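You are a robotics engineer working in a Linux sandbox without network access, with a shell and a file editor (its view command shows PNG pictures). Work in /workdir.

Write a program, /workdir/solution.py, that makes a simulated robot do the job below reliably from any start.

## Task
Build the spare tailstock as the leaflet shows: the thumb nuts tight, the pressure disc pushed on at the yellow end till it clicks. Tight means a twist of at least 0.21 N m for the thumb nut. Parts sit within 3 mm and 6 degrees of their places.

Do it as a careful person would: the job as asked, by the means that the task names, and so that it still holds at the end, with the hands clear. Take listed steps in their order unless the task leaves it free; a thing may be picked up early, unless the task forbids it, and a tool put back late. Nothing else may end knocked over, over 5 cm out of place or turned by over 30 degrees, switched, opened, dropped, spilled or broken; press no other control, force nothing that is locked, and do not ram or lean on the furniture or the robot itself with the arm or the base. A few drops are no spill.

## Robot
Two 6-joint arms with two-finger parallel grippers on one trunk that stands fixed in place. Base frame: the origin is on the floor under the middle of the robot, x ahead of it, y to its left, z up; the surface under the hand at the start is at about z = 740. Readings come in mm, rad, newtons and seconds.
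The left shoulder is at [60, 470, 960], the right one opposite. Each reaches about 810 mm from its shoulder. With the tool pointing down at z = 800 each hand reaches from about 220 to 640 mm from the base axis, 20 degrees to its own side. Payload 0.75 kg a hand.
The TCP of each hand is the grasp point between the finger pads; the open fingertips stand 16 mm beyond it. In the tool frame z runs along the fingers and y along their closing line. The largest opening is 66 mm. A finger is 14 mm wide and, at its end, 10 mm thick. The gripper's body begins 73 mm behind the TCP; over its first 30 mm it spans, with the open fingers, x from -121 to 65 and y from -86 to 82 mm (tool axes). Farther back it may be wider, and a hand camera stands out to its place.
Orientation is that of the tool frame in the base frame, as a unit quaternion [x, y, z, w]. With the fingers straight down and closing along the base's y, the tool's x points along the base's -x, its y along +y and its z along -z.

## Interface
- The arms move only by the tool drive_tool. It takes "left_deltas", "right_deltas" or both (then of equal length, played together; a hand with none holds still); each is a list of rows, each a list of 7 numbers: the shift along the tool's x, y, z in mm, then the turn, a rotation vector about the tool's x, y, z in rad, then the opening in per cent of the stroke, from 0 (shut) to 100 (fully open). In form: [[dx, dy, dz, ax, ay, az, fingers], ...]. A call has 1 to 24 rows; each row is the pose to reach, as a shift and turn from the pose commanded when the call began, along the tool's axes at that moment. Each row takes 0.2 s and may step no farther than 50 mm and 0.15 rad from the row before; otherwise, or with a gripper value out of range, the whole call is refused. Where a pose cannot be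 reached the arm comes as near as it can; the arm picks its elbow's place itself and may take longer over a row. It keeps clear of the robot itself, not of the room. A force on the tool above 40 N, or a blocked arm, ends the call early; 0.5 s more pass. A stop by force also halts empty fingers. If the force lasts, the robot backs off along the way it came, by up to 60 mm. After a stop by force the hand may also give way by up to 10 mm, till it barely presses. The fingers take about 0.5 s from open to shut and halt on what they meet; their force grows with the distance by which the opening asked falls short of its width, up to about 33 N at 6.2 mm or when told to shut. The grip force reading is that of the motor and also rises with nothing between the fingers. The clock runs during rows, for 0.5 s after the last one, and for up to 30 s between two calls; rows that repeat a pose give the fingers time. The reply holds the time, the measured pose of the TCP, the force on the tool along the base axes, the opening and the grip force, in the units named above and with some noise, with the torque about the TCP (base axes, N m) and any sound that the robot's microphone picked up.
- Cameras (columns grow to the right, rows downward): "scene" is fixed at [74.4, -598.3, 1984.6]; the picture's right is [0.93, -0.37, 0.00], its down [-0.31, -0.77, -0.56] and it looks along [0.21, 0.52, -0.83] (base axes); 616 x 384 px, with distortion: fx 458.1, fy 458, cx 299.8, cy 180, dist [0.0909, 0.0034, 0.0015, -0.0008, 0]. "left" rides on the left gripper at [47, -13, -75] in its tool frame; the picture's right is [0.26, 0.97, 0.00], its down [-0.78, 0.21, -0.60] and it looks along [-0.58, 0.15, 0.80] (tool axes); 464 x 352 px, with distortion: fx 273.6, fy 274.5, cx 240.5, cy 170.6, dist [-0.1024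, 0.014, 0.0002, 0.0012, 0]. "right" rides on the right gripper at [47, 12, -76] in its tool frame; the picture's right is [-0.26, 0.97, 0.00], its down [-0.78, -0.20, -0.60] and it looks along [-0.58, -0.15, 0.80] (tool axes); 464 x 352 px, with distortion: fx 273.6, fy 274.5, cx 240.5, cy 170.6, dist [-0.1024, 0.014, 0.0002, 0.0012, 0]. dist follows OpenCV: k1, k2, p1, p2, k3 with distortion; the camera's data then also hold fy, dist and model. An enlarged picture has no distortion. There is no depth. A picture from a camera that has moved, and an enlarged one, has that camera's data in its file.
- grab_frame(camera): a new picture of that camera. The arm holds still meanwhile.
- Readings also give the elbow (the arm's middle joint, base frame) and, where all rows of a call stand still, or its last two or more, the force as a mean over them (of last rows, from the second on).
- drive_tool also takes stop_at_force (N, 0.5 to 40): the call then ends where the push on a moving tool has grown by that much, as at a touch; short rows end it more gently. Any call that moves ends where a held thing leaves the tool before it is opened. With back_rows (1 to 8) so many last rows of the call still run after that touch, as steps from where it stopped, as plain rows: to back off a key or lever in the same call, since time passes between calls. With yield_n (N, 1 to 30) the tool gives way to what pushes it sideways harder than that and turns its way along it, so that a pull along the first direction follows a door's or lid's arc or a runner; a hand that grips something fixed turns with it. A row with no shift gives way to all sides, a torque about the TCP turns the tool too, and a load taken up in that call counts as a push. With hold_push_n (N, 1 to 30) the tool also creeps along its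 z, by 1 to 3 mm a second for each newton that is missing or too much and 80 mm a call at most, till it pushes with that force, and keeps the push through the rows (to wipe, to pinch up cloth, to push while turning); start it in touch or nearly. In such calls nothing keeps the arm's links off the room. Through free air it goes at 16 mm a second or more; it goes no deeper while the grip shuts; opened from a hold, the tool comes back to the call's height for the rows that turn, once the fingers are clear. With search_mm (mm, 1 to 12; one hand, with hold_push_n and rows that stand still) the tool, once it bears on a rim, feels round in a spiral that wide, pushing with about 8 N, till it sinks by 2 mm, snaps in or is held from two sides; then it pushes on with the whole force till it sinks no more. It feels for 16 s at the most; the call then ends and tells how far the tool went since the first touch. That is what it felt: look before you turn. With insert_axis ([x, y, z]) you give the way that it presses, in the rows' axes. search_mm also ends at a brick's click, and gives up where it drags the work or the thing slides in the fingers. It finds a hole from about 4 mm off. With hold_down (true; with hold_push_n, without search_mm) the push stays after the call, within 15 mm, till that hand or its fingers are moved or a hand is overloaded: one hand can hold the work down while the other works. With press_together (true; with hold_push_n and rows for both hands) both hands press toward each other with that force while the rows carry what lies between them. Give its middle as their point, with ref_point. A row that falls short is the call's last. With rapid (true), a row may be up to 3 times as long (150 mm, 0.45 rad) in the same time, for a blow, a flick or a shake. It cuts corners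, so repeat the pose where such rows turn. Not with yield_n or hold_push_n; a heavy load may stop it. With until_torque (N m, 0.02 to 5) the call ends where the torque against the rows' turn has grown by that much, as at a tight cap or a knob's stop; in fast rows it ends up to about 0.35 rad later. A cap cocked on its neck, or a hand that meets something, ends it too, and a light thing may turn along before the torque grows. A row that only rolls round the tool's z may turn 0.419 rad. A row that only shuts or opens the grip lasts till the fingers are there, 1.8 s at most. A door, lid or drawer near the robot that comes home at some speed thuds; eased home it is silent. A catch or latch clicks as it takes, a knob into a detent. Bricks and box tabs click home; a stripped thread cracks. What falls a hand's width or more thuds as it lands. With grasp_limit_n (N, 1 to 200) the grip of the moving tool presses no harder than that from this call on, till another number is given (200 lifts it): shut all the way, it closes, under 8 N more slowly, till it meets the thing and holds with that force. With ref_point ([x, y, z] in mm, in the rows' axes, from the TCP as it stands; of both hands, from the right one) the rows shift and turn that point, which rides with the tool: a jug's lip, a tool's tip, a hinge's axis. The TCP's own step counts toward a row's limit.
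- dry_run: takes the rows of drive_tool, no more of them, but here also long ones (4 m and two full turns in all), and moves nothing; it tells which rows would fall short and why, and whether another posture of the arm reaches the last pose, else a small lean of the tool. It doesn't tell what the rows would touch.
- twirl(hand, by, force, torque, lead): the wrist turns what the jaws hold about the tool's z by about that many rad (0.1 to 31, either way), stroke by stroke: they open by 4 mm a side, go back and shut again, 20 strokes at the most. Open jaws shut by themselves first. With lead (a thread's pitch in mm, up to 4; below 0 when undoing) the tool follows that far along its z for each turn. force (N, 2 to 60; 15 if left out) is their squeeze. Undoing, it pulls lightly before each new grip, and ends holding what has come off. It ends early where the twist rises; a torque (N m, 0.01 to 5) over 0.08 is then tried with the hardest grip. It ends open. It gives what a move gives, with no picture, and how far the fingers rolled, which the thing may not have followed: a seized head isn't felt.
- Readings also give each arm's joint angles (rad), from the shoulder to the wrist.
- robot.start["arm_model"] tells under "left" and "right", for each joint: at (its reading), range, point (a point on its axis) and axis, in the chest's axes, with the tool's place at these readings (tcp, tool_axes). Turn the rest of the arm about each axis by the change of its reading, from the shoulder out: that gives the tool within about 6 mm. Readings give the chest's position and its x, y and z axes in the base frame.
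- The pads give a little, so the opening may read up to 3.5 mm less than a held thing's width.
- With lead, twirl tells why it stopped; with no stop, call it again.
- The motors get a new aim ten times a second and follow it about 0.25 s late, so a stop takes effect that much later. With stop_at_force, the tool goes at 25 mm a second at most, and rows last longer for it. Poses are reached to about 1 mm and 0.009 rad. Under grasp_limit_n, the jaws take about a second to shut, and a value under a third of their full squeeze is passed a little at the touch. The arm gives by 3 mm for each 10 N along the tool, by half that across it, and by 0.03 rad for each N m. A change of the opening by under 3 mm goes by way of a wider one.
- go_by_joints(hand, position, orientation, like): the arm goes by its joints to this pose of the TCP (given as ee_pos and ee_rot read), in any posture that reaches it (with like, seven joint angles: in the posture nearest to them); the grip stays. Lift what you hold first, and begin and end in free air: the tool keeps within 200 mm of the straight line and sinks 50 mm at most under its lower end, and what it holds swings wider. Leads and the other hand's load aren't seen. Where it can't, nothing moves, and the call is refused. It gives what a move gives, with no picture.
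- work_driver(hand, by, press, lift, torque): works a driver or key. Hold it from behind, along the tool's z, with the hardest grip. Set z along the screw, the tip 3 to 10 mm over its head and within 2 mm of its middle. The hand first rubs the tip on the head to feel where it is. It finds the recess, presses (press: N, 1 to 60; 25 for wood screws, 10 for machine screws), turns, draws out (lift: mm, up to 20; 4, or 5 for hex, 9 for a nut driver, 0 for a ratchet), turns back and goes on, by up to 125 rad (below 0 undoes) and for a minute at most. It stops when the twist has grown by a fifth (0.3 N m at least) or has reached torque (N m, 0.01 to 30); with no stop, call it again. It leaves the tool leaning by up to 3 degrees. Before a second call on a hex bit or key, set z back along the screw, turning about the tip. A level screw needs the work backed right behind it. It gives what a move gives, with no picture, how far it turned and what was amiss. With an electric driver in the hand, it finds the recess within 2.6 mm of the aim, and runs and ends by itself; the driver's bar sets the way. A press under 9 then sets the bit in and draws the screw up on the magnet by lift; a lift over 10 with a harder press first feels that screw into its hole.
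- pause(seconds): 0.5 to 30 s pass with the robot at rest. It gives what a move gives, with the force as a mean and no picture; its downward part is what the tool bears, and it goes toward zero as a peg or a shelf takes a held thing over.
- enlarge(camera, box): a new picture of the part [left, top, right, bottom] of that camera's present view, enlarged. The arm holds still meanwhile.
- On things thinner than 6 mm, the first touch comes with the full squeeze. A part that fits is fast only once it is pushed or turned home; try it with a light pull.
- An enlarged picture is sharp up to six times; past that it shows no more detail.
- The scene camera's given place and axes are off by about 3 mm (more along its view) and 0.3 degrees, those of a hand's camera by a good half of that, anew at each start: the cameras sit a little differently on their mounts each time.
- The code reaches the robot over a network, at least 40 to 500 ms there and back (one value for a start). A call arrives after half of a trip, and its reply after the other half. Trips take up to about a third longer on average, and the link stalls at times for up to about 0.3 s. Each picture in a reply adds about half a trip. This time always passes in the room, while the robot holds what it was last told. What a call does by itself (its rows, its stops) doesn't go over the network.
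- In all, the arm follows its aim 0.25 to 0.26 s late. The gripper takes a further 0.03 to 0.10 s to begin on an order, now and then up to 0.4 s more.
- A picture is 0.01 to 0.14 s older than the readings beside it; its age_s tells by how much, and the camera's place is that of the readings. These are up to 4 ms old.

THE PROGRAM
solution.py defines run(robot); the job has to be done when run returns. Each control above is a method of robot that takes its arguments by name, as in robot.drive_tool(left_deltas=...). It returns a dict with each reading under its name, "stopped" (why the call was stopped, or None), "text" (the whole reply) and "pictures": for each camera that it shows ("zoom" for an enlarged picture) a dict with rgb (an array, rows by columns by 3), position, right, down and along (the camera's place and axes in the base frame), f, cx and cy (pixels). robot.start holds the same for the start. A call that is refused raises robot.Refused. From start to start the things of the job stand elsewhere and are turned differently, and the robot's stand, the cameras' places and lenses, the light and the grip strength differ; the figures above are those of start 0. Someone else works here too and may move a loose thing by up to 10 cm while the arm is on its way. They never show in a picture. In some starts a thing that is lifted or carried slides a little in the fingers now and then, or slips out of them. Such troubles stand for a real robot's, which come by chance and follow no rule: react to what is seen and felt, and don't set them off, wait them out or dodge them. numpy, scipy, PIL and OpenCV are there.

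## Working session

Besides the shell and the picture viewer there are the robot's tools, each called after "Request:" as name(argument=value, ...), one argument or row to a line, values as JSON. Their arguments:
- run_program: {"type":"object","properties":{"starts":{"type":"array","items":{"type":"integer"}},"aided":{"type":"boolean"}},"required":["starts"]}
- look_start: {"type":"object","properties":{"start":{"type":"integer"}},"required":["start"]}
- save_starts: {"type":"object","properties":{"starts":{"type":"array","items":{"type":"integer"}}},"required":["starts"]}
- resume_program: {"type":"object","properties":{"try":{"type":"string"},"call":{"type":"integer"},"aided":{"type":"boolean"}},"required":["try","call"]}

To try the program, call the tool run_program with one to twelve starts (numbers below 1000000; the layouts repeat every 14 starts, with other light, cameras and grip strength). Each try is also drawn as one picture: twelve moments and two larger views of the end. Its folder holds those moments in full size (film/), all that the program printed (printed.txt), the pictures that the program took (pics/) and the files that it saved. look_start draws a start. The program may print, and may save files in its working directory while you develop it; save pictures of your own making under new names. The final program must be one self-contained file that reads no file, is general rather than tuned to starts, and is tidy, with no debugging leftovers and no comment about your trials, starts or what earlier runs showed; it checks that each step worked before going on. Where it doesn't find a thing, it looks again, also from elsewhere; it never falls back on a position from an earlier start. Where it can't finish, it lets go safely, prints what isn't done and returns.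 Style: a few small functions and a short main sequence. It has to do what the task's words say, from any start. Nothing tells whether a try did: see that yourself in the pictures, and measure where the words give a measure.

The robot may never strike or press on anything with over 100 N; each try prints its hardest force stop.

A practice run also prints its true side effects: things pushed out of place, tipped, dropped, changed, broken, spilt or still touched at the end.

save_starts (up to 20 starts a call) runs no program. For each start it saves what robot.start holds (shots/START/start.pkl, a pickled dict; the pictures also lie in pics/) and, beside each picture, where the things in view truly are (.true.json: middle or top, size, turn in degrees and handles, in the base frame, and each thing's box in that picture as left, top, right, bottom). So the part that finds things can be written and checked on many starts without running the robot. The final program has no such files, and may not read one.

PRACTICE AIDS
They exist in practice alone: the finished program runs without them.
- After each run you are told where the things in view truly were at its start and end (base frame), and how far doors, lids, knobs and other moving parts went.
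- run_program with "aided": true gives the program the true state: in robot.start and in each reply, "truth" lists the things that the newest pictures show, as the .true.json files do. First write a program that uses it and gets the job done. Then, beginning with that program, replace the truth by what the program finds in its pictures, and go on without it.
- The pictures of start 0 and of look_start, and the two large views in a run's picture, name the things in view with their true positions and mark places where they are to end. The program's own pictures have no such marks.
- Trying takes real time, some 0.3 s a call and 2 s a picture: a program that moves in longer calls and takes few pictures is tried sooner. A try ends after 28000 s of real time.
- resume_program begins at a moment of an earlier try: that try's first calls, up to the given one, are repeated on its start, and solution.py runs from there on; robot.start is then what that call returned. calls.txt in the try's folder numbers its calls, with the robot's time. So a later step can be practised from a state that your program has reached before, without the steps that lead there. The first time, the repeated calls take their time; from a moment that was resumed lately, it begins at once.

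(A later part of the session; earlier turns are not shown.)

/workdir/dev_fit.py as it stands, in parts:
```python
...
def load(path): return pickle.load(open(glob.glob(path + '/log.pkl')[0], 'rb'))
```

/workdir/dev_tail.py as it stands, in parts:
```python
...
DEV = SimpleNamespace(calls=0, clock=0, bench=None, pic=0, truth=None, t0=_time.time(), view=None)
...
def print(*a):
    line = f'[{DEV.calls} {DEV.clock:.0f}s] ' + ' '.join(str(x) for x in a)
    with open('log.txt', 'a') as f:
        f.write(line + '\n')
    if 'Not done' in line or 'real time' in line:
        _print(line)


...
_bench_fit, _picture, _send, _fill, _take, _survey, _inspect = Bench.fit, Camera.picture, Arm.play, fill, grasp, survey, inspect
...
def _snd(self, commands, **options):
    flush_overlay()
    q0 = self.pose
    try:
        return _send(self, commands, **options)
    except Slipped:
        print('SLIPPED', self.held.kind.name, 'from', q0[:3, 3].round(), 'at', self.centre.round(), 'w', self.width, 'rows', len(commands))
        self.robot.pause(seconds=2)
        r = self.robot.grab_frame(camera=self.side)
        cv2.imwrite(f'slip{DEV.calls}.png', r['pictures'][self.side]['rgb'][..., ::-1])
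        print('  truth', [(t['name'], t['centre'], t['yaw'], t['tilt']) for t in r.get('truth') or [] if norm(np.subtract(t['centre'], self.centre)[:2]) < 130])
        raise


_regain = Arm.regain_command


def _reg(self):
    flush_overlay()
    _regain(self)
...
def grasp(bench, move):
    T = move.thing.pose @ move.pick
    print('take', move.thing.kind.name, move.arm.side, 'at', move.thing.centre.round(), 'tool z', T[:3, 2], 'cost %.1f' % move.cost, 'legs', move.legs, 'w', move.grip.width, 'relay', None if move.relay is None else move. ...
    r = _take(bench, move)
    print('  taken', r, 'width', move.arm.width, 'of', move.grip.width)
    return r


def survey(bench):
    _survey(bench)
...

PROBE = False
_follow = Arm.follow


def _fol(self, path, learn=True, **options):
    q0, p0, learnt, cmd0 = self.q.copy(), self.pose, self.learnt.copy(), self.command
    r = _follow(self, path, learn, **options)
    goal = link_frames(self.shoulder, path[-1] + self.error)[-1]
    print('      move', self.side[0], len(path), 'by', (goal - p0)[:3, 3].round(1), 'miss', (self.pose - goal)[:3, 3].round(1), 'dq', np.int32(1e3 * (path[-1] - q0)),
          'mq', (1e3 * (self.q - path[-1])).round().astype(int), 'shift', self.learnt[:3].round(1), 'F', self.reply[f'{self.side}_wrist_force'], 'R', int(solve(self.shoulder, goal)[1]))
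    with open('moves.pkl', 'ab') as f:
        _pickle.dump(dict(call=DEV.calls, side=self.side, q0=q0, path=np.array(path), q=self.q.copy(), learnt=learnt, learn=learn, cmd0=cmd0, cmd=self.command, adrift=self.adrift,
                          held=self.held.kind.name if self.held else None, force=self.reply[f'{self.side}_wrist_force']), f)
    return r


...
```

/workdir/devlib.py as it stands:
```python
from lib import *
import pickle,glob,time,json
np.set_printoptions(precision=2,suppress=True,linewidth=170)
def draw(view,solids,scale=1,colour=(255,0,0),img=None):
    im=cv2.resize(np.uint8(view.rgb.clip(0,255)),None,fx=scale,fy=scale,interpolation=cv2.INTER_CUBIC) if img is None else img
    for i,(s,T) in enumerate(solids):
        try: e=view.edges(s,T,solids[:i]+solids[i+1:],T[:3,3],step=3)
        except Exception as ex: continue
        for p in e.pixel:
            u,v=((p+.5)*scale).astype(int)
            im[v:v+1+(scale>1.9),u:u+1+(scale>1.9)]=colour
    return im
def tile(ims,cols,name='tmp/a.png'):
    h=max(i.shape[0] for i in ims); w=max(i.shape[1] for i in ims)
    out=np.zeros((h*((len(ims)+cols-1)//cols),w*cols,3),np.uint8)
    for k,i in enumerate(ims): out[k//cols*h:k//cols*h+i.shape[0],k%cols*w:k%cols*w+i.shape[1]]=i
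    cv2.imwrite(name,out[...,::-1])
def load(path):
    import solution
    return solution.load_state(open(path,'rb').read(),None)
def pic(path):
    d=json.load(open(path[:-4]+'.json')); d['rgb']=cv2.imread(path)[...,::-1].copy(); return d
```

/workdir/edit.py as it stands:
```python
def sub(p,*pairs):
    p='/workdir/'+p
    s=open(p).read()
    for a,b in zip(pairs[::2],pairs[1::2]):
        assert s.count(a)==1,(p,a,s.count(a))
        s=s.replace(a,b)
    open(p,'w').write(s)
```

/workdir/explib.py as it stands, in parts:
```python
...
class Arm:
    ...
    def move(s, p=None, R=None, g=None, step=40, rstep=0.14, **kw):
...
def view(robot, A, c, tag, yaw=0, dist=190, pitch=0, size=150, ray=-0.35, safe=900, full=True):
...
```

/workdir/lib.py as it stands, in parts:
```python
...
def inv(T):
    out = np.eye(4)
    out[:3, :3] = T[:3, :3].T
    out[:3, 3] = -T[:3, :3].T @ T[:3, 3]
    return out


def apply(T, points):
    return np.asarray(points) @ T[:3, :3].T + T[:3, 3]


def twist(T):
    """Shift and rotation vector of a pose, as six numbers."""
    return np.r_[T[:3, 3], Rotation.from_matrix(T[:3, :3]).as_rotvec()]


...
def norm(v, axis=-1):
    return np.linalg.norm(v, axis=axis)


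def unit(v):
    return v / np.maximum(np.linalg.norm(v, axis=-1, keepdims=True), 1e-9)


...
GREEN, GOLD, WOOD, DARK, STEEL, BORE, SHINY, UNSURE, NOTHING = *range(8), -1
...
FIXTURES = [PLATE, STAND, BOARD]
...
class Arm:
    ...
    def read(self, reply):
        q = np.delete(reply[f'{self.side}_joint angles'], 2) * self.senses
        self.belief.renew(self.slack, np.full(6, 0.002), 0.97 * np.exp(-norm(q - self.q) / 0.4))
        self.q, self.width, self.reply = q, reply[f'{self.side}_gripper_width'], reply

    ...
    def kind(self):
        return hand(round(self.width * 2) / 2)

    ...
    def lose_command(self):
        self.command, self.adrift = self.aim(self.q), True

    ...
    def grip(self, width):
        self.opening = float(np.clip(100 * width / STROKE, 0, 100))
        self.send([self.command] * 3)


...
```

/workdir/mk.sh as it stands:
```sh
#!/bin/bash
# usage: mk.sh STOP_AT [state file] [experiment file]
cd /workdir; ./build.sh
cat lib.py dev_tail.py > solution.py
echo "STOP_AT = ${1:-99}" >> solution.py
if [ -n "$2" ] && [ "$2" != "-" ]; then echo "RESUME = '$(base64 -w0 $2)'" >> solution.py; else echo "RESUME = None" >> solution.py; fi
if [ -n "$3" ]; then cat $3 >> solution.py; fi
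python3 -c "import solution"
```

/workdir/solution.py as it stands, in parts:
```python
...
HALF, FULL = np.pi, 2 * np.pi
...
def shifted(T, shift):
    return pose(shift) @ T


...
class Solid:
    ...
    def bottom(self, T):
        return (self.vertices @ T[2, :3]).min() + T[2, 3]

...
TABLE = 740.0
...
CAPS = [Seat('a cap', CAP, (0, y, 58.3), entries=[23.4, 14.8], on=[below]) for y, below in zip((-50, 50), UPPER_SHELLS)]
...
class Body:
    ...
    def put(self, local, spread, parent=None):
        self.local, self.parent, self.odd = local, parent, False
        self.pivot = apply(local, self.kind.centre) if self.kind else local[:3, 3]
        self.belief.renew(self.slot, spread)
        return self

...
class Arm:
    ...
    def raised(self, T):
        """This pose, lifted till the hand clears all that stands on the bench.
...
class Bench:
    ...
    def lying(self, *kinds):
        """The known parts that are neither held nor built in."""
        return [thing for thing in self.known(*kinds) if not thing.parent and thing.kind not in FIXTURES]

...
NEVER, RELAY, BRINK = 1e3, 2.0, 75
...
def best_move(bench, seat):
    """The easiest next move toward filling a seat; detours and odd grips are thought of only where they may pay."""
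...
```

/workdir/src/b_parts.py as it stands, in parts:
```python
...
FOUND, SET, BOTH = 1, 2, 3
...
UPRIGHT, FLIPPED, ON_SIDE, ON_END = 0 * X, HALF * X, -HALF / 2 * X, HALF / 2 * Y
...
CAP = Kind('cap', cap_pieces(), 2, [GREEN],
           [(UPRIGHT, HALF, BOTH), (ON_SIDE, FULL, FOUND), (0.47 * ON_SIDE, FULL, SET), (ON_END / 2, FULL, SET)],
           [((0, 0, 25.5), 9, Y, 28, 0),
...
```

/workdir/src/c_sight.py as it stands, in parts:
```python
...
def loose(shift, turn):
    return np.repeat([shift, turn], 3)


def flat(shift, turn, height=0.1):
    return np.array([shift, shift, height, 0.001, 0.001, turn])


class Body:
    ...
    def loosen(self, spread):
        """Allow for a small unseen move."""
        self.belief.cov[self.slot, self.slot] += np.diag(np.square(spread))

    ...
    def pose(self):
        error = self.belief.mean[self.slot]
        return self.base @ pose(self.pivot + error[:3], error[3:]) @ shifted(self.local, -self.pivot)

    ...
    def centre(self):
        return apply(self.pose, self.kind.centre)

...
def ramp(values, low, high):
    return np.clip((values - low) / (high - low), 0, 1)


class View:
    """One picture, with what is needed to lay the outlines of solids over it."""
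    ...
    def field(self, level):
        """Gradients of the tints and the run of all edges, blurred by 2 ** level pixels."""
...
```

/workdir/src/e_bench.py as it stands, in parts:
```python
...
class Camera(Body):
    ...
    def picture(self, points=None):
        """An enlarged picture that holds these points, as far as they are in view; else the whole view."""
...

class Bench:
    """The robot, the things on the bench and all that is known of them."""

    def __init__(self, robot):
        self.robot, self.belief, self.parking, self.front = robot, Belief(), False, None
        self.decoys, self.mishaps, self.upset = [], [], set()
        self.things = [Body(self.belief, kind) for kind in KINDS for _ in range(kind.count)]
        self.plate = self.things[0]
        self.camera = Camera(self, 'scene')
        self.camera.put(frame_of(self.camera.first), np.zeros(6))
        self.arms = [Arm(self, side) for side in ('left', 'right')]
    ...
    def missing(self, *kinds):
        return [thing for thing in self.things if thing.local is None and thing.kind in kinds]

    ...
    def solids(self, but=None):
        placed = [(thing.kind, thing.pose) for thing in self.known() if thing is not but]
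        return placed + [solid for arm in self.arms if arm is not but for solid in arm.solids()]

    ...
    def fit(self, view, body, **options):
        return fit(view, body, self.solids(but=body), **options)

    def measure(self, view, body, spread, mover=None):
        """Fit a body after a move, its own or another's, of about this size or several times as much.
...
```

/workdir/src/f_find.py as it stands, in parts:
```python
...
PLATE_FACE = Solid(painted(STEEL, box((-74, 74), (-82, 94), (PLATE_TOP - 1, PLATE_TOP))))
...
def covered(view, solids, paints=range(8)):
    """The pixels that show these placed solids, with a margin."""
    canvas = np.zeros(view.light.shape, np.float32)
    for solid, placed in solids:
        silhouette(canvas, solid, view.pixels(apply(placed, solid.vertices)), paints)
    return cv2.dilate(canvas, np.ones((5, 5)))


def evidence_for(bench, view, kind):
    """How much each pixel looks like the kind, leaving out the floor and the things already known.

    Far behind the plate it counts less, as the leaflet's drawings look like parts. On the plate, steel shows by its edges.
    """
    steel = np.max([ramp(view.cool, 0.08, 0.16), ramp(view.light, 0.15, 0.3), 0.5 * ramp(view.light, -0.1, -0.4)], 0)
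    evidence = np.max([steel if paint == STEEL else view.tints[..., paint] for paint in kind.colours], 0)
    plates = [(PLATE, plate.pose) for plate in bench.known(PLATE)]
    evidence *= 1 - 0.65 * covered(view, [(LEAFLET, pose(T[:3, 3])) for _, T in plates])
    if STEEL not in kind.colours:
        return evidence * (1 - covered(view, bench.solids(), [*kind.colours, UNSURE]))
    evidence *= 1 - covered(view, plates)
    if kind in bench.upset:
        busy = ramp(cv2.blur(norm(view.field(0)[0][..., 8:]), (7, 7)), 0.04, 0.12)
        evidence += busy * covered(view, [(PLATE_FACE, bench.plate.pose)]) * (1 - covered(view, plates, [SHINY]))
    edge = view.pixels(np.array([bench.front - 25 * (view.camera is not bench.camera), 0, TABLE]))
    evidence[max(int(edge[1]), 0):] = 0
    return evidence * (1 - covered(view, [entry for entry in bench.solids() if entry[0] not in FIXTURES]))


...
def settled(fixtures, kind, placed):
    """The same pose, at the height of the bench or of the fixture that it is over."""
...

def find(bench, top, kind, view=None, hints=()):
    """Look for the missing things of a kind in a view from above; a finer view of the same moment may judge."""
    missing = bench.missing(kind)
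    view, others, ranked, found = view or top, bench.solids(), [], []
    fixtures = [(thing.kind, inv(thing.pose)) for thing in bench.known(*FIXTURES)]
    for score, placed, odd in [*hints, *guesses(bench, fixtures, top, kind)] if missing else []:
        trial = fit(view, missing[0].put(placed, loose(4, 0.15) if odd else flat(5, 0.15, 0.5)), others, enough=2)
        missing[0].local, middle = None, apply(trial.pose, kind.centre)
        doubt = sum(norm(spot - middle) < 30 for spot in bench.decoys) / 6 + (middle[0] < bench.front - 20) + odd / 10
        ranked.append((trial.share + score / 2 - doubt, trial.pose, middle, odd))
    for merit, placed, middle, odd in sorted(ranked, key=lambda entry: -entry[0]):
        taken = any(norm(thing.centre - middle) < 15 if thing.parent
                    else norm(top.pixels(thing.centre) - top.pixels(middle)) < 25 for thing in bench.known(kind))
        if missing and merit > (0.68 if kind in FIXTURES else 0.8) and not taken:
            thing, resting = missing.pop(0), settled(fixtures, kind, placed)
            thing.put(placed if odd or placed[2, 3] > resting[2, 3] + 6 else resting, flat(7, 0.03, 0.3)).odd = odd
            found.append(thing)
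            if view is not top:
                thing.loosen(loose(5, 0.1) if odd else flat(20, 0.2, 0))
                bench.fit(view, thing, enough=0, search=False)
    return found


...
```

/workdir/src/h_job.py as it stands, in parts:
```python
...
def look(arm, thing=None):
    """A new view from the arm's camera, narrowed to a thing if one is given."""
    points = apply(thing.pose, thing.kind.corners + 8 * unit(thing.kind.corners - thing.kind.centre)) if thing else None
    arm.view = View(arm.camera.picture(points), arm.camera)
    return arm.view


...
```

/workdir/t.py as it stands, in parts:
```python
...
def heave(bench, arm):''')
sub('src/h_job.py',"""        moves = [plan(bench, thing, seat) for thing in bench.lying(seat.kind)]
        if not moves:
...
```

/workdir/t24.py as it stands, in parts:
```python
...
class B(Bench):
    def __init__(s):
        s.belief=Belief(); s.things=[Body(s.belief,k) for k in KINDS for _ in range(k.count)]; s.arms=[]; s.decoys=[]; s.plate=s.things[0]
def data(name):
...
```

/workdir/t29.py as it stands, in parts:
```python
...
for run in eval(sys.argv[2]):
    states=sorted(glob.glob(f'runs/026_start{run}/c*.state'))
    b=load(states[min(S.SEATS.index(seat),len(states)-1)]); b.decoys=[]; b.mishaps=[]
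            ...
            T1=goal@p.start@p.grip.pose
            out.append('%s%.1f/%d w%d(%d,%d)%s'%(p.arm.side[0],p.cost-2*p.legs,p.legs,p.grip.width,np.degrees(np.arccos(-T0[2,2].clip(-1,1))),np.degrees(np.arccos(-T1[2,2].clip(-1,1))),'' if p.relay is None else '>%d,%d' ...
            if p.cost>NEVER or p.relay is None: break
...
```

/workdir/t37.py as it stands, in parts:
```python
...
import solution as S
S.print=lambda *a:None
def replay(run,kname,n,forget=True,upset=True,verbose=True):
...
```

View /workdir/tmp/a.png

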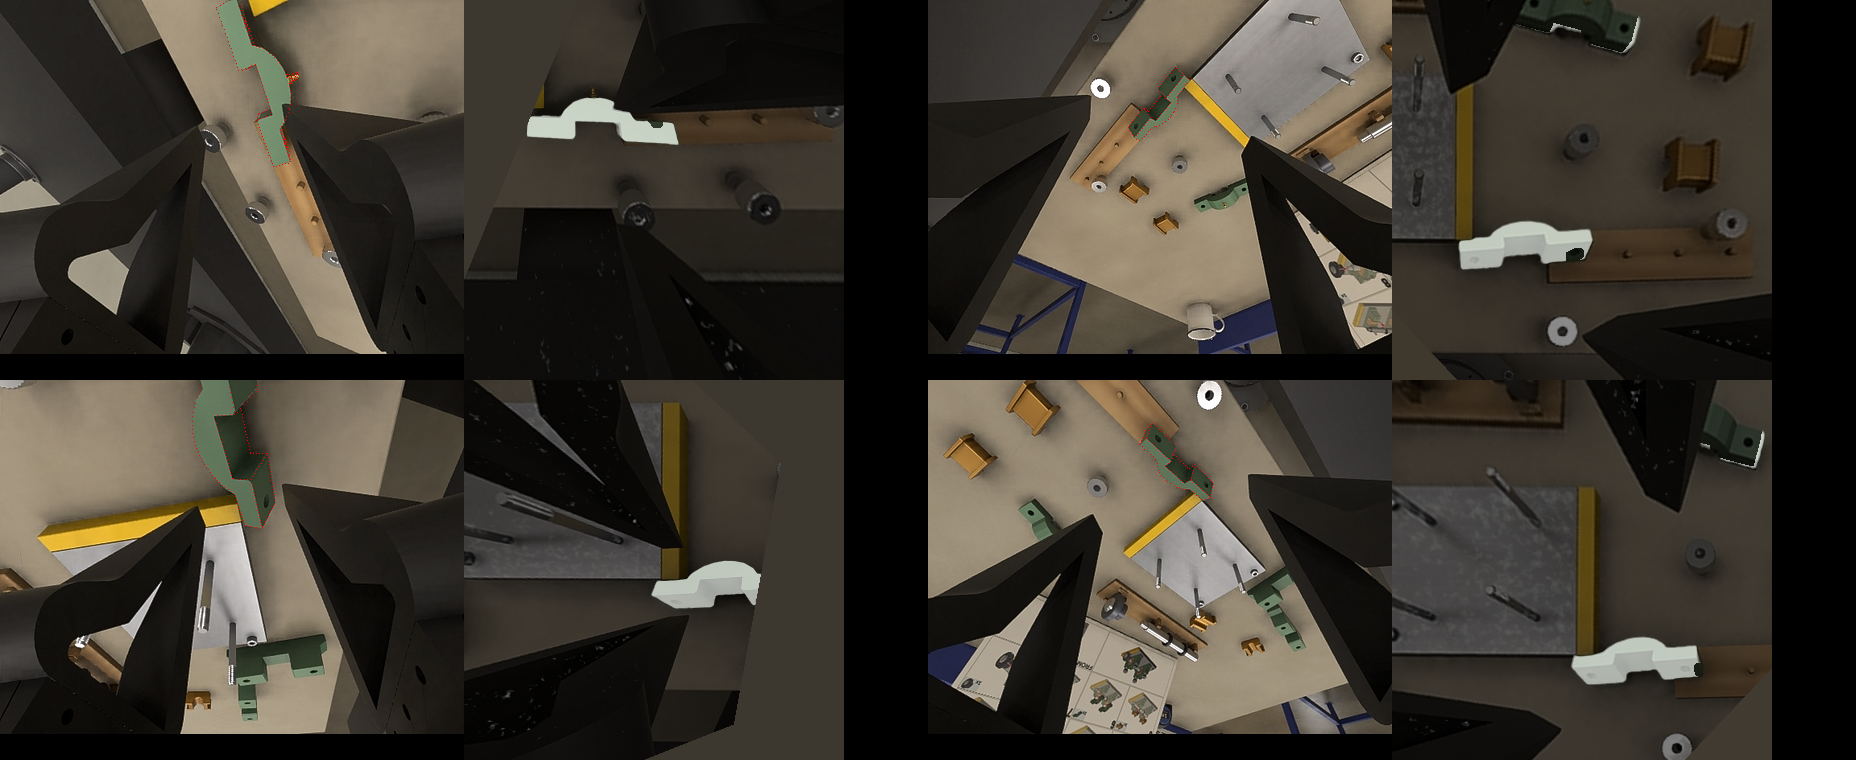

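```bash
cd /workdir; export OMP_NUM_THREADS=1 OPENBLAS_NUM_THREADS=1; ls runs/031_start221/p08[5-9]* runs/031_start221/p09[0-2]* | xargs -n1 basename | tr '\n' ' '; python3 t37.py 031_start221 NUT 854 887 890 893 897 902
```

```text
p0854.pkl p0858.pkl p0860.pkl p0866.pkl p0875.pkl p0877.pkl p0887.pkl p0890.pkl p0893.pkl p0897.pkl p0901.pkl p0905.pkl p0910.pkl p0915.pkl p0919.pkl p0923.pkl p0927.pkl 031_start221 854 84 ideas 8.4s found [(array([428.,  74., 768.]), False)]
    1.06 share 0.77/14 score 0.59 False [427.  75. 768.] [ 0.   -0.95  0.32]
    1.00 share 0.80/21 score 0.60 True [423.  76. 781.] [-0.31  0.95  0.04]
    0.98 share 0.69/13 score 0.59 False [426.  75. 769.] [-0. -1. -0.]
    0.97 share 0.76/31 score 0.62 True [485.  49. 827.] [ 0.07 -0.06  1.  ]
031_start221 887 95 ideas 10.3s found [(array([486.,  50., 828.]), True), (array([439., 113., 769.]), False)]
    1.00 share 0.69/34 score 0.82 True [485.  50. 828.] [-0.   -0.02  1.  ]
    0.97 share 0.75/12 score 0.44 False [437. 112. 769.] [ 0. -1.  0.]
    0.97 share 0.72/18 score 0.50 False [547.  20. 754.] [-0. -0.  1.]
    0.97 share 0.71/18 score 0.52 False [543.  15. 752.] [ 0.   -0.95  0.32]
031_start221 890 74 ideas 8.1s found [(array([483.,  53., 833.]), True), (array([508.,  30., 769.]), False)]
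    0.89 share 0.80/88 score 0.38 True [482.  53. 832.] [ 0.03 -0.    1.  ]
    0.88 share 0.82/90 score 0.33 True [483.  53. 834.] [ 0.03 -0.    1.  ]
    0.86 share 0.69/63 score 0.35 False [508.  29. 769.] [-0. -1. -0.]
    0.82 share 0.61/29 score 0.42 False [445.  32. 768.] [ 0.   -0.95  0.32]
031_start221 893 68 ideas 8.4s found [(array([528.,  28., 754.]), False), (array([483.,  58., 769.]), False)]
    0.96 share 0.72/16 score 0.46 False [527.  27. 754.] [ 0. -1. -0.]
    0.96 share 0.75/39 score 0.62 True [481.  53. 834.] [-0.01  0.    1.  ]
    0.95 share 0.75/34 score 0.61 True [487.  51. 827.] [0.17 0.02 0.98]
    0.94 share 0.78/17 score 0.52 True [535.  26. 752.] [0.38 0.92 0.08]
031_start221 897 85 ideas 6.7s found [(array([456.,  20., 768.]), False), (array([495.,  20., 768.]), False)]
    0.86 share 0.63/17 score 0.46 False [459.  21. 768.] [ 0.   -0.95  0.32]
    0.85 share 0.70/15 score 0.51 True [463.  22. 762.] [ 0.78 -0.62 -0.12]
    0.84 share 0.64/21 score 0.40 False [454.  21. 769.] [-0. -0. -1.]
    0.82 share 0.59/27 score 0.45 False [493.  20. 768.] [ 0.   -0.95  0.32]Traceback (most recent call last):
  File "/workdir/t37.py", line 41, in <module>
    b,view,top,ev,found,R,truth=replay(sys.argv[1],sys.argv[2],int(n))
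                                ~~~~~~^^^^^^^^^^^^^^^^^^^^^^^^^^^^^^^^
  File "/workdir/t37.py", line 8, in replay
    b=load(f'runs/{run}/s{n:04d}.state'); side,p,truth=pickle.load(open(f'runs/{run}/p{n:04d}.pkl','rb'))
  File "/workdir/devlib.py", line 20, in load
    return solution.load_state(open(path,'rb').read(),None)
                               ~~~~^^^^^^^^^^^
FileNotFoundError: [Errno 2] No such file or directory: 'runs/031_start221/s0902.state'
```

View /workdir/tmp/a.png

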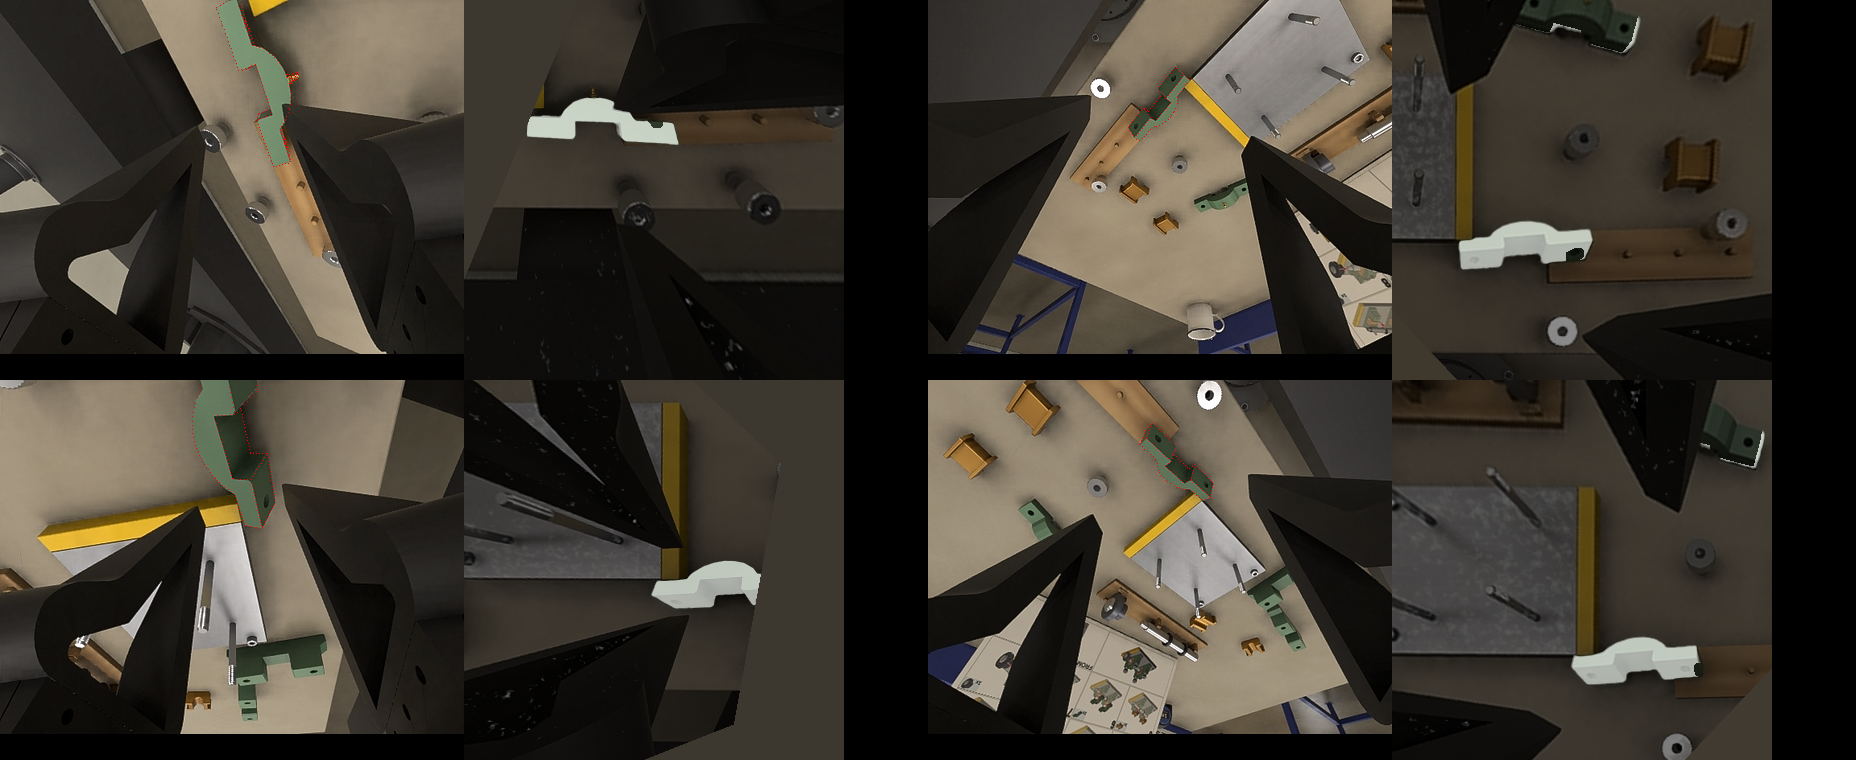

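```bash
cd /workdir; export OMP_NUM_THREADS=1 OPENBLAS_NUM_THREADS=1; python3 t37.py 031_start221 NUT 854 887 890 893 897 901 | grep -v "^   "
```

```text
031_start221 854 84 ideas 7.0s found [(array([428.,  74., 768.]), False)]
031_start221 887 95 ideas 9.9s found [(array([486.,  50., 828.]), True), (array([439., 113., 769.]), False)]
031_start221 890 74 ideas 10.7s found [(array([483.,  53., 833.]), True), (array([508.,  30., 769.]), False)]
031_start221 893 68 ideas 8.9s found [(array([528.,  28., 754.]), False), (array([483.,  58., 769.]), False)]
031_start221 897 85 ideas 8.2s found [(array([456.,  20., 768.]), False), (array([495.,  20., 768.]), False)]
031_start221 901 101 ideas 10.7s found [(array([446., 166., 768.]), False), (array([443.,  78., 769.]), False)]
```

View /workdir/tmp/a.png

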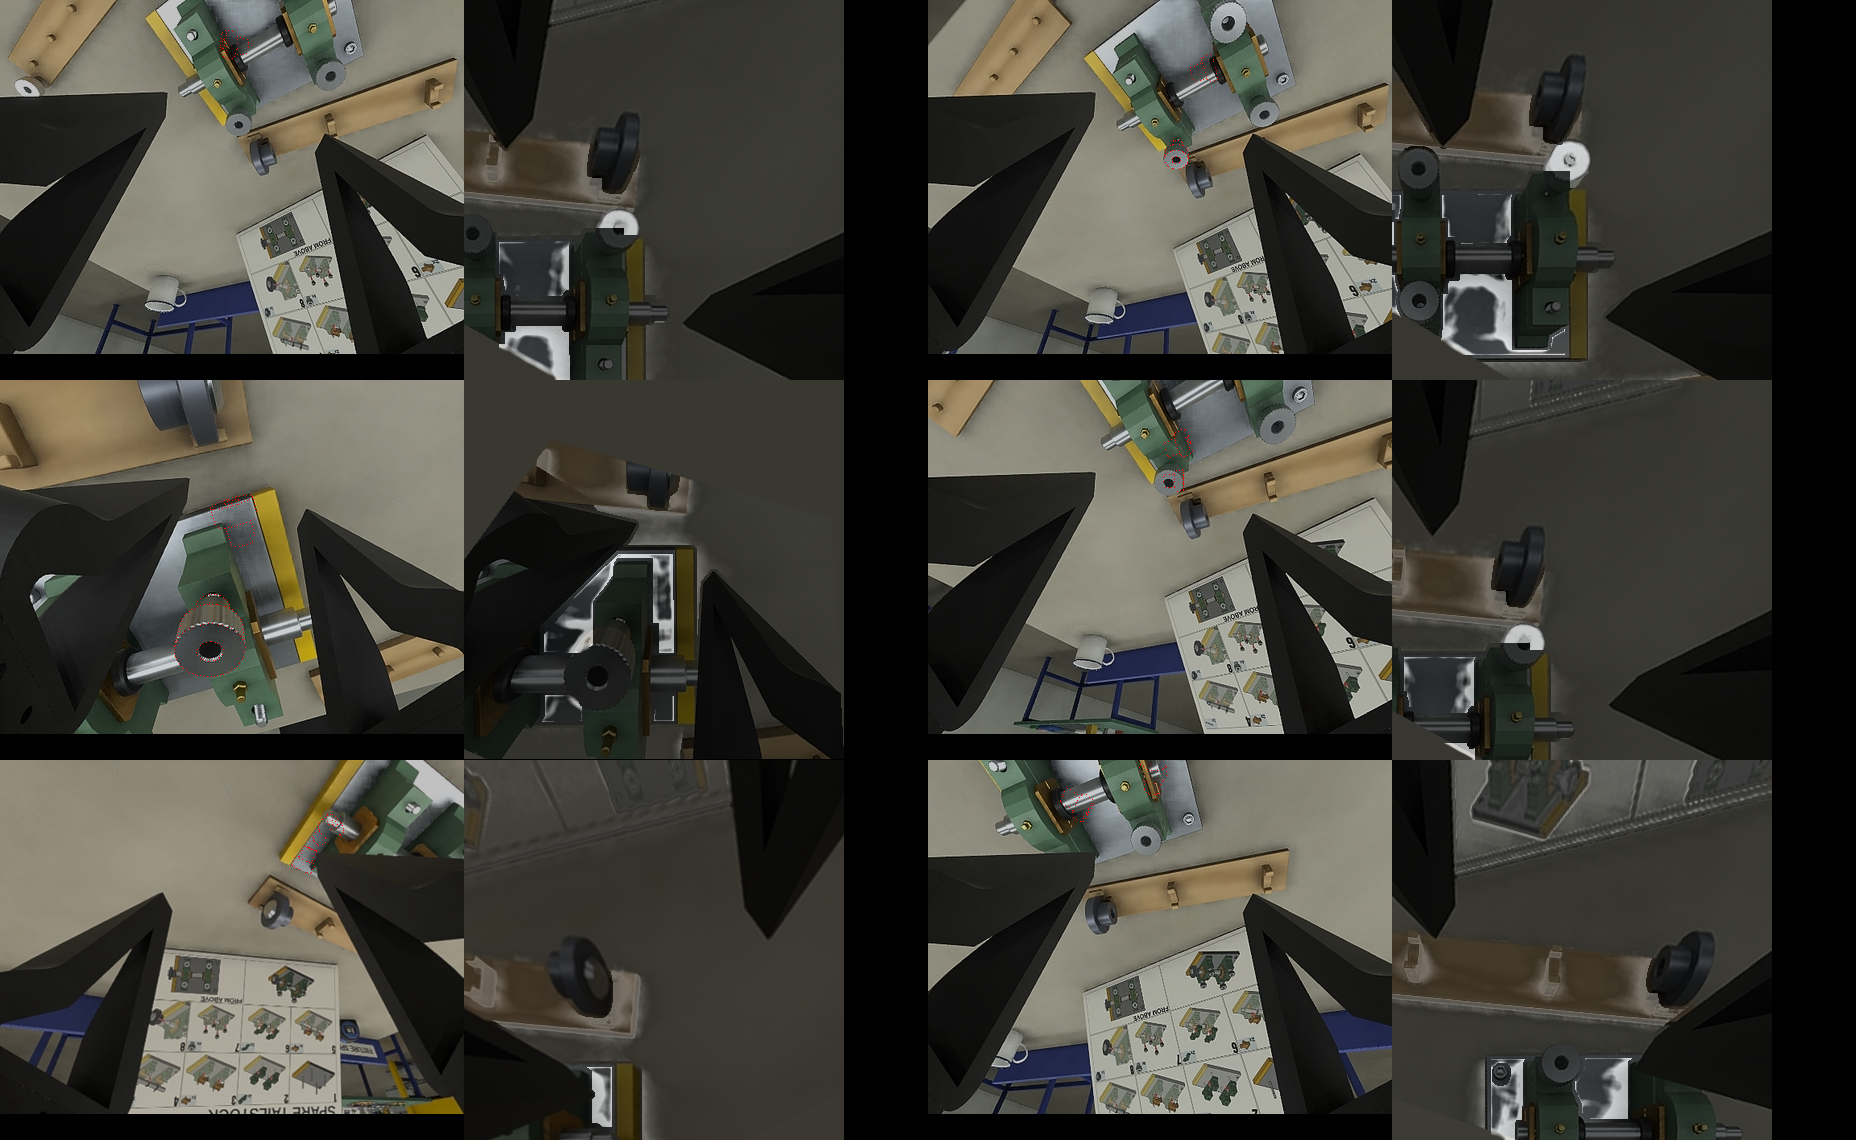

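```bash
cd /workdir; cat > tmp/ed.py <<'E'
from edit import sub
sub('src/f_find.py',
"""        busy = ramp(cv2.blur(norm(view.field(0)[0][..., 8:]), (7, 7)), 0.04, 0.12)
        evidence += busy * covered(view, [(PLATE_FACE, bench.plate.pose)]) * (1 - covered(view, plates, [SHINY]))
""","""        bare = covered(view, [(PLATE_FACE, bench.plate.pose)]) * view.shown > parts + covered(view, plates, [SHINY])
        busy = ramp(norm(view.field(0)[0][..., 8:]), 0.2, 0.3) * cv2.erode(np.float32(bare), np.ones((5, 5)))
        evidence += cv2.morphologyEx(busy, cv2.MORPH_CLOSE, np.ones((13, 13)))
""",
"""    evidence *= 1 - covered(view, plates)
""","""    parts = covered(view, [(solid, placed) for solid, placed in bench.solids() if solid not in FIXTURES])
    evidence *= (1 - covered(view, plates)) * (1 - parts)
""",
"""    return evidence * (1 - covered(view, [entry for entry in bench.solids() if entry[0] not in FIXTURES]))
""","""    return evidence
""",
"""    view, others, ranked, found = view or top, bench.solids(), [], []
""","""    view, others, ranked, found, refuted = view or top, bench.solids(), [], [], 0
""",
"""        if missing and merit > (0.68 if kind in FIXTURES else 0.8) and not taken:
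            thing, resting = missing.pop(0), settled(fixtures, kind, placed)
""","""        if missing and merit > (0.68 if kind in FIXTURES else 0.8) and not taken and refuted < 6:
            thing, resting = missing[0], settled(fixtures, kind, placed)
""",
"""            found.append(thing)
            if view is not top:
                thing.loosen(loose(5, 0.1) if odd else flat(20, 0.2, 0))
                bench.fit(view, thing, enough=0, search=False)
    return found
""","""            if view is top or confirmed(bench, view, thing):
                found.append(missing.pop(0))
            else:
                thing.local, refuted = None, refuted + 1
    return found
""",
"def find(",'''def confirmed(bench, view, thing):
    """Measure a find in a hand's view; one that may have fallen has to stand up to an enlarged picture too."""
    thing.loosen(loose(5, 0.1) if thing.odd else flat(20, 0.2, 0))
    bench.fit(view, thing, enough=0, search=False)
    return thing.kind not in bench.upset or bench.measure(view.camera.look(thing), thing, flat(0.5, 0.02))


def find(''')
sub('src/e_bench.py','''

class Bench:''','''
    def look(self, thing=None):
        """A new view, narrowed to a thing if one is given."""
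        points = thing and apply(thing.pose, thing.kind.corners + 8 * unit(thing.kind.corners - thing.kind.centre))
        return View(self.picture(points), self)


class Bench:''')
sub('src/h_job.py','''    """A new view from the arm's camera, narrowed to a thing if one is given."""
    points = apply(thing.pose, thing.kind.corners + 8 * unit(thing.kind.corners - thing.kind.centre)) if thing else None
    arm.view = View(arm.camera.picture(points), arm.camera)
''','''    arm.view = arm.camera.look(thing)
''')
sub('dev_tail.py',"""    q0 = self.pose
    try:
        return _send(self, commands, **options)
""","""    q0 = self.pose
    try:
        if self.held and DEV.fuse is not None:
            if DEV.fuse < len(commands):
                k, DEV.fuse = DEV.fuse, None
                cut = max(k - 18, 0)
                if cut:
                    _send(self, commands[:cut], **options)
                rows = (list(commands[cut:k + 3]) + [commands[min(k + 2, len(commands) - 1)]] * 2)
                deltas = [[*twist(inv(self.command) @ T).tolist(), self.opening if i < k - cut else min(100, (self.width + 14) / .661)] for i, T in enumerate(rows)]
                print('INJECT', self.held.kind.name, 'near', apply(commands[k] @ inv(self.pose), self.held.centre).round())
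                self.read(self.robot.drive_tool(**{f'{self.side}_deltas': deltas}))
                self.lose_command()
                raise Slipped
            DEV.fuse -= len(commands)
        return _send(self, commands, **options)
""",
"""[(t['name'], t['centre'], t['yaw'], t['tilt']) for t in r.get('truth') or [] if norm(np.subtract(t['centre'], self.centre)[:2]) < 130])""",
"""[(t['name'], t['centre'], t.get('yaw'), t.get('tilt')) for t in self.robot.grab_frame(camera='scene').get('truth') or [] if self.held.kind.name in t['name'] and 'centre' in t])""",
"""    print('  taken', r, 'width', move.arm.width, 'of', move.grip.width)
""","""    print('  taken', r, 'width', move.arm.width, 'of', move.grip.width)
    DEV.fuse = int(DICE.integers(7, 32)) if r and DICE.random() < INJECT.get(move.thing.kind.name, 0) and DEV.drops.count(DEV.seat) < 2 else None
    if DEV.fuse:
        DEV.drops.append(DEV.seat)
""",
"PROBE = False\n","""PROBE = False
INJECT, DICE, DEV.fuse, DEV.drops = {}, np.random.default_rng(), None, []
_confirmed = confirmed


def confirmed(bench, view, thing):
    was = thing.centre
    r = _confirmed(bench, view, thing)
    if thing.kind in bench.upset:
        near = [np.round(t['centre']) for t in DEV.truth or [] if thing.kind.name in t['name'] and 'centre' in t and norm(t['centre'] - was) < 40]
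        print('  confirm', r, thing.kind.name, 'odd' * thing.odd, was.round(), thing.centre.round(), thing.pose[2, :3], 'true', near)
    return r


""")
E
python3 tmp/ed.py; cat > e8.py <<'E'


INJECT = dict(block=.55, shell=.45, cap=.55, nut=.45, spindle=.4, disc=.4)
E
./mk.sh 99 - e8.py; find shots/0 -type f | head; python3 - <<'E'
import pickle
s=pickle.load(open('shots/0/start.pkl','rb')); print(s.keys())
import glob
for f in sorted(glob.glob('runs/02[0-6]*/truth_end.pkl'))[:1]:
    for t in pickle.load(open(f,'rb')): print(t)
E
```

```text
shots/0/start.pkl
shots/0/pics/000_scene.png
shots/0/pics/000_left.json
shots/0/pics/000_left.png
shots/0/pics/000_scene.json
shots/0/pics/000_right.png
shots/0/pics/000_right.json
dict_keys(['stopped', 'text', 'clock', 'left_ee_pos', 'left_ee_rot', 'left_wrist_force', 'left_moment', 'left_gripper_width', 'left_finger_force', 'left_joint angles', 'left_elbow', 'right_ee_pos', 'right_ee_rot', 'right_wrist_force', 'right_moment', 'right_gripper_width', 'right_finger_force', 'right_joint angles', 'right_elbow', 'chest position', 'chest axes', 'pictures'])
{'name': 'bearing half', 'centre': [439.0, 199.0, 782.0], 'size': [37.0, 46.0, 21.0], 'yaw': 90.0, 'tilt': 0, 'foot_top_z': [772.0, 793.0]}
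{'name': 'bearing half', 'centre': [439.0, 200.0, 803.0], 'size': [37.0, 46.0, 21.0], 'yaw': -90.0, 'tilt': 180, 'foot_top_z': [793.0, 814.0]}
{'name': 'bearing block', 'centre': [440.0, 99.0, 777.0], 'size': [28.0, 140.0, 42.0], 'yaw': -90.0, 'tilt': 0, 'foot_top_z': [756.0, 798.0]}
{'name': 'bearing cap', 'centre': [440.0, 99.0, 817.0], 'size': [28.0, 116.0, 38.0], 'yaw': 90.0, 'tilt': 0, 'foot_top_z': [798.0, 836.0]}
{'name': 'bearing half', 'centre': [440.0, 99.0, 782.0], 'size': [37.0, 46.0, 21.0], 'yaw': 90.0, 'tilt': 0, 'foot_top_z': [772.0, 793.0]}
{'name': 'bearing half', 'centre': [440.0, 99.0, 803.0], 'size': [37.0, 46.0, 21.0], 'yaw': 90.0, 'tilt': 180, 'foot_top_z': [793.0, 814.0]}
{'name': 'bearing block', 'centre': [439.0, 199.0, 777.0], 'size': [28.0, 140.0, 42.0], 'yaw': -90.0, 'tilt': 0, 'foot_top_z': [756.0, 798.0]}
{'name': 'bearing cap', 'centre': [440.0, 199.0, 817.0], 'size': [28.0, 116.0, 38.0], 'yaw': -90.0, 'tilt': 0, 'foot_top_z': [798.0, 836.0]}
{'name': 'steel spindle', 'centre': [439.0, 134.0, 792.0], 'size': [30.0, 30.0, 184.0], 'yaw': -180.0, 'tilt': 90, 'foot_top_z': [772.0, 813.0]}
{'name': 'thumb nut', 'centre': [395.0, 100.0, 825.0], 'size': [28.0, 27.0, 27.0], 'yaw': 2.0, 'tilt': 0, 'foot_top_z': [812.0, 839.0]}
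{'name': 'thumb nut', 'centre': [485.0, 100.0, 825.0], 'size': [28.0, 27.0, 27.0], 'yaw': -124.0, 'tilt': 0, 'foot_top_z': [812.0, 839.0]}
{'name': 'thumb nut', 'centre': [485.0, 200.0, 825.0], 'size': [28.0, 27.0, 27.0], 'yaw': -30.0, 'tilt': 0, 'foot_top_z': [812.0, 839.0]}
{'name': 'thumb nut', 'centre': [395.0, 200.0, 825.0], 'size': [28.0, 27.0, 27.0], 'yaw': -33.0, 'tilt': 0, 'foot_top_z': [812.0, 839.0]}
{'name': 'pressure disc', 'centre': [439.0, 41.0, 792.0], 'size': [56.0, 56.0, 35.0], 'yaw': -180.0, 'tilt': 90, 'foot_top_z': [759.0, 826.0]}
```

```bash
cd /workdir; export OMP_NUM_THREADS=1 OPENBLAS_NUM_THREADS=1; sed -i "s/self.held.kind.name in t\['name'\]/self.held.kind.name.replace('shell', 'half') in t['name']/; s/thing.kind.name in t\['name'\]/thing.kind.name.replace('shell', 'half') in t['name']/" dev_tail.py; ./mk.sh 99 - e8.py
sed -i 's/^S.print=lambda \*a:None/S.print=lambda *a:None\nS.confirmed=lambda b,v,t:True/' t37.py
cat > t38.py <<'E'
from devlib import *
import solution as S
S.print=lambda *a:None
rng=np.random.default_rng(1)
kind=S.CAP; seat=S.CAPS[1]
for run in (1,3,5,6):
    states=sorted(glob.glob(f'runs/026_start{run}/c*.state'))
    b=load(states[8]); b.decoys=[]; b.mishaps=[]
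    th=b.lying(kind)[0]; at=th.centre*[1,1,0]
    for k in range(2):
        T=pose(turn=(HALF-0.39)*Y)@pose(-kind.centre); T=shifted(T,Z*(TABLE-kind.bottom(T)))
        th.put(pose(at,Z*rng.uniform(0,FULL))@T,flat(1,.01)); out=[]; t0=time.time()
        for leg in range(5):
            p=S.best_move(b,seat)
            T0=p.thing.pose@p.pick
            goal=(b.plate.pose@seat.pose if p.relay is None else p.relay)@p.end
            T1=goal@p.start@p.grip.pose
            out.append('%s%.1f/%d w%d(%d,%d)%s'%(p.arm.side[0],p.cost-2*p.legs,p.legs,p.grip.width,np.degrees(np.arccos(-T0[2,2].clip(-1,1))),np.degrees(np.arccos(-T1[2,2].clip(-1,1))),'' if p.relay is None else '>%d,%d,%.1f'%(p.relay[0,3]-b.front,p.relay[1,3],goal[2,2])))
            if p.cost>NEVER or p.relay is None: break
            if goal[2,2]>0.5: goal=pose(goal[:3,3]*[1,1,0]+TABLE*Z,Z*np.arctan2(goal[1,0],goal[0,0]))
            th.put(goal,flat(1,.01))
        print(run,at[:2].round(),' '.join(out),round(time.time()-t0),'s',flush=True)
arm=b.arms[0]; arm.held=th.put(inv(arm.pose)@shifted(arm.pose,-20*Z),flat(1,.01),arm)
t0=time.time(); print(arm.raised(shifted(arm.pose,-200*Z))[:3,3],time.time()-t0)
E
python3 t38.py & python3 t37.py 031_start221 NUT 854 887 890 893 897 901 | grep -v "^   "; wait; python3 t24.py 031_start210 031_start222 031_start6 | cut -c1-330
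```

```text
031_start221 854 67 ideas 6.4s found [(array([484.,  51., 834.]), True)]
031_start221 887 47 ideas 6.8s found [(array([485.,  50., 828.]), True)]
031_start221 890 5 ideas 6.1s found [(array([482.,  53., 832.]), True)]
031_start221 893 38 ideas 6.3s found [(array([529.,  27., 754.]), False)]
031_start221 897 55 ideas 6.1s found []
031_start221 901 53 ideas 5.8s found [(array([572.,  37., 761.]), False)]Traceback (most recent call last):
  File "/workdir/t38.py", line 8, in <module>
    b=load(states[8]); b.decoys=[]; b.mishaps=[]
           ~~~~~~^^^
IndexError: list index out of range
Traceback (most recent call last):
  File "/workdir/t24.py", line 19, in <module>
    for k in KINDS: find(b,v,k)
                    ~~~~^^^^^^^
  File "/workdir/lib.py", line 1170, in find
    for score, placed, odd in [*hints, *guesses(bench, fixtures, top, kind)] if missing else []:
                              ^^^^^^^^^^^^^^^^^^^^^^^^^^^^^^^^^^^^^^^^^^^^^^
  File "/workdir/lib.py", line 1142, in guesses
    evidence = evidence_for(bench, view, kind)
  File "/workdir/lib.py", line 1046, in evidence_for
    if kind in bench.upset:
               ^^^^^^^^^^^
AttributeError: 'B' object has no attribute 'upset'
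```

```bash
cd /workdir; export OMP_NUM_THREADS=1 OPENBLAS_NUM_THREADS=1; sed -i 's/s.decoys=\[\];/s.decoys=[]; s.upset=set();/' t24.py; sed -i "s/for run in (1,3,5,6):/for run in (210,215,221,222):/; s/026_start/031_start/" t38.py
python3 t38.py & python3 t24.py 031_start210 031_start222 031_start6 031_start8 | cut -c1-330; wait
```

```text
210 [605. -76.] r1001.1/2 w28(107,5)>120,-53,0.7 4 s
210 [605. -76.] l1003.3/1 w28(154,0) 3 s
215 [ 493. -101.] r1000.6/2 w28(7,165)>83,0,1.0 4 s
215 [ 493. -101.] r1000.7/2 w28(12,169)>83,0,1.0 4 s
221 [ 641. -115.] l1003.3/1 w28(154,0) 4 s
221 [ 641. -115.] l1003.3/1 w28(154,0) 4 s
222 [ 605. -159.] l1003.3/1 w28(154,0) 4 s
222 [ 605. -159.] l1003.3/1 w28(154,0) 4 s
[435.87  98.46 921.45] 0.03766131401062012
031_start210 0 front 248 missing ['block', 'shell', 'shell', 'nut'] 10.8
    pla[433 137]:0.80 spi[571 185]:0.76 nut[341 -129]:0.80 blo[493 360]:0.79 cap[600 -81]:0.77 cap[478 -257]:0.70 she[476 -117]:0.79F she[450 -196]:0.69F dis[566 69]:0.74S spi[574 228]:0.77S nut[306 -328]:0.83 nut[486 -59]:0.81 nut[324 -150]:0.76
031_start222 12 front 252 missing [] 12.2
    pla[441 147]:0.83 spi[607 150]:0.81 nut[336 -131]:0.82 blo[438 349]:0.82 blo[431 560]:0.70 cap[611 -157]:0.78 cap[467 -36]:0.71 she[305 167]:0.76 she[571 410]:0.76 she[401 -211]:0.76F she[486 -135]:0.73F dis[609 33]:0.71S spi[608 194]:0.73S nut[316 66]:0.84 nut[436 -285]:0.82 nut[270 -146]:0.84 nut[288 -92]:0.83
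031_start6 6 front 200 missing [] 12.7
    pla[390 155]:0.80 spi[565 157]:0.82 nut[302 -164]:0.64 blo[293 352]:0.82 blo[333 553]:0.81 cap[437 -157]:0.76 cap[376 15]:0.76 she[587 -185]:0.77F she[424 353]:0.76 she[408 -90]:0.75F she[292 464]:0.78 dis[552 40]:0.66S spi[570 201]:0.77S nut[247 10]:0.80S nut[218 -114]:0.83 nut[291 -295]:0.84 nut[651 -541]:0.65S
031_start8 8 front 207 missing [] 9.6
    pla[397 150]:0.80 spi[579 236]:0.75 nut[306 -128]:0.71 blo[307 298]:0.81 blo[370 439]:0.81 cap[535 -53]:0.75 cap[305 33]:0.61 she[470 463]:0.79 she[497 296]:0.75 she[393 -165]:0.67F she[490 -192]:0.58S dis[577 118]:0.74S spi[580 281]:0.71S nut[231 -35]:0.84 nut[241 -143]:0.83 nut[409 -53]:0.80 nut[330 -184]:0.81
```

```bash
cd /workdir; python3 - <<'E'
from edit import sub
sub('src/b_parts.py',", (ON_END / 2, FULL, SET)]","]")
E
./mk.sh 99 - e8.py; df -h . | tail -1; du -sh runs
```

```text
/dev/vda        252G  4.3G   77G   6% /
2.8G	runs
```

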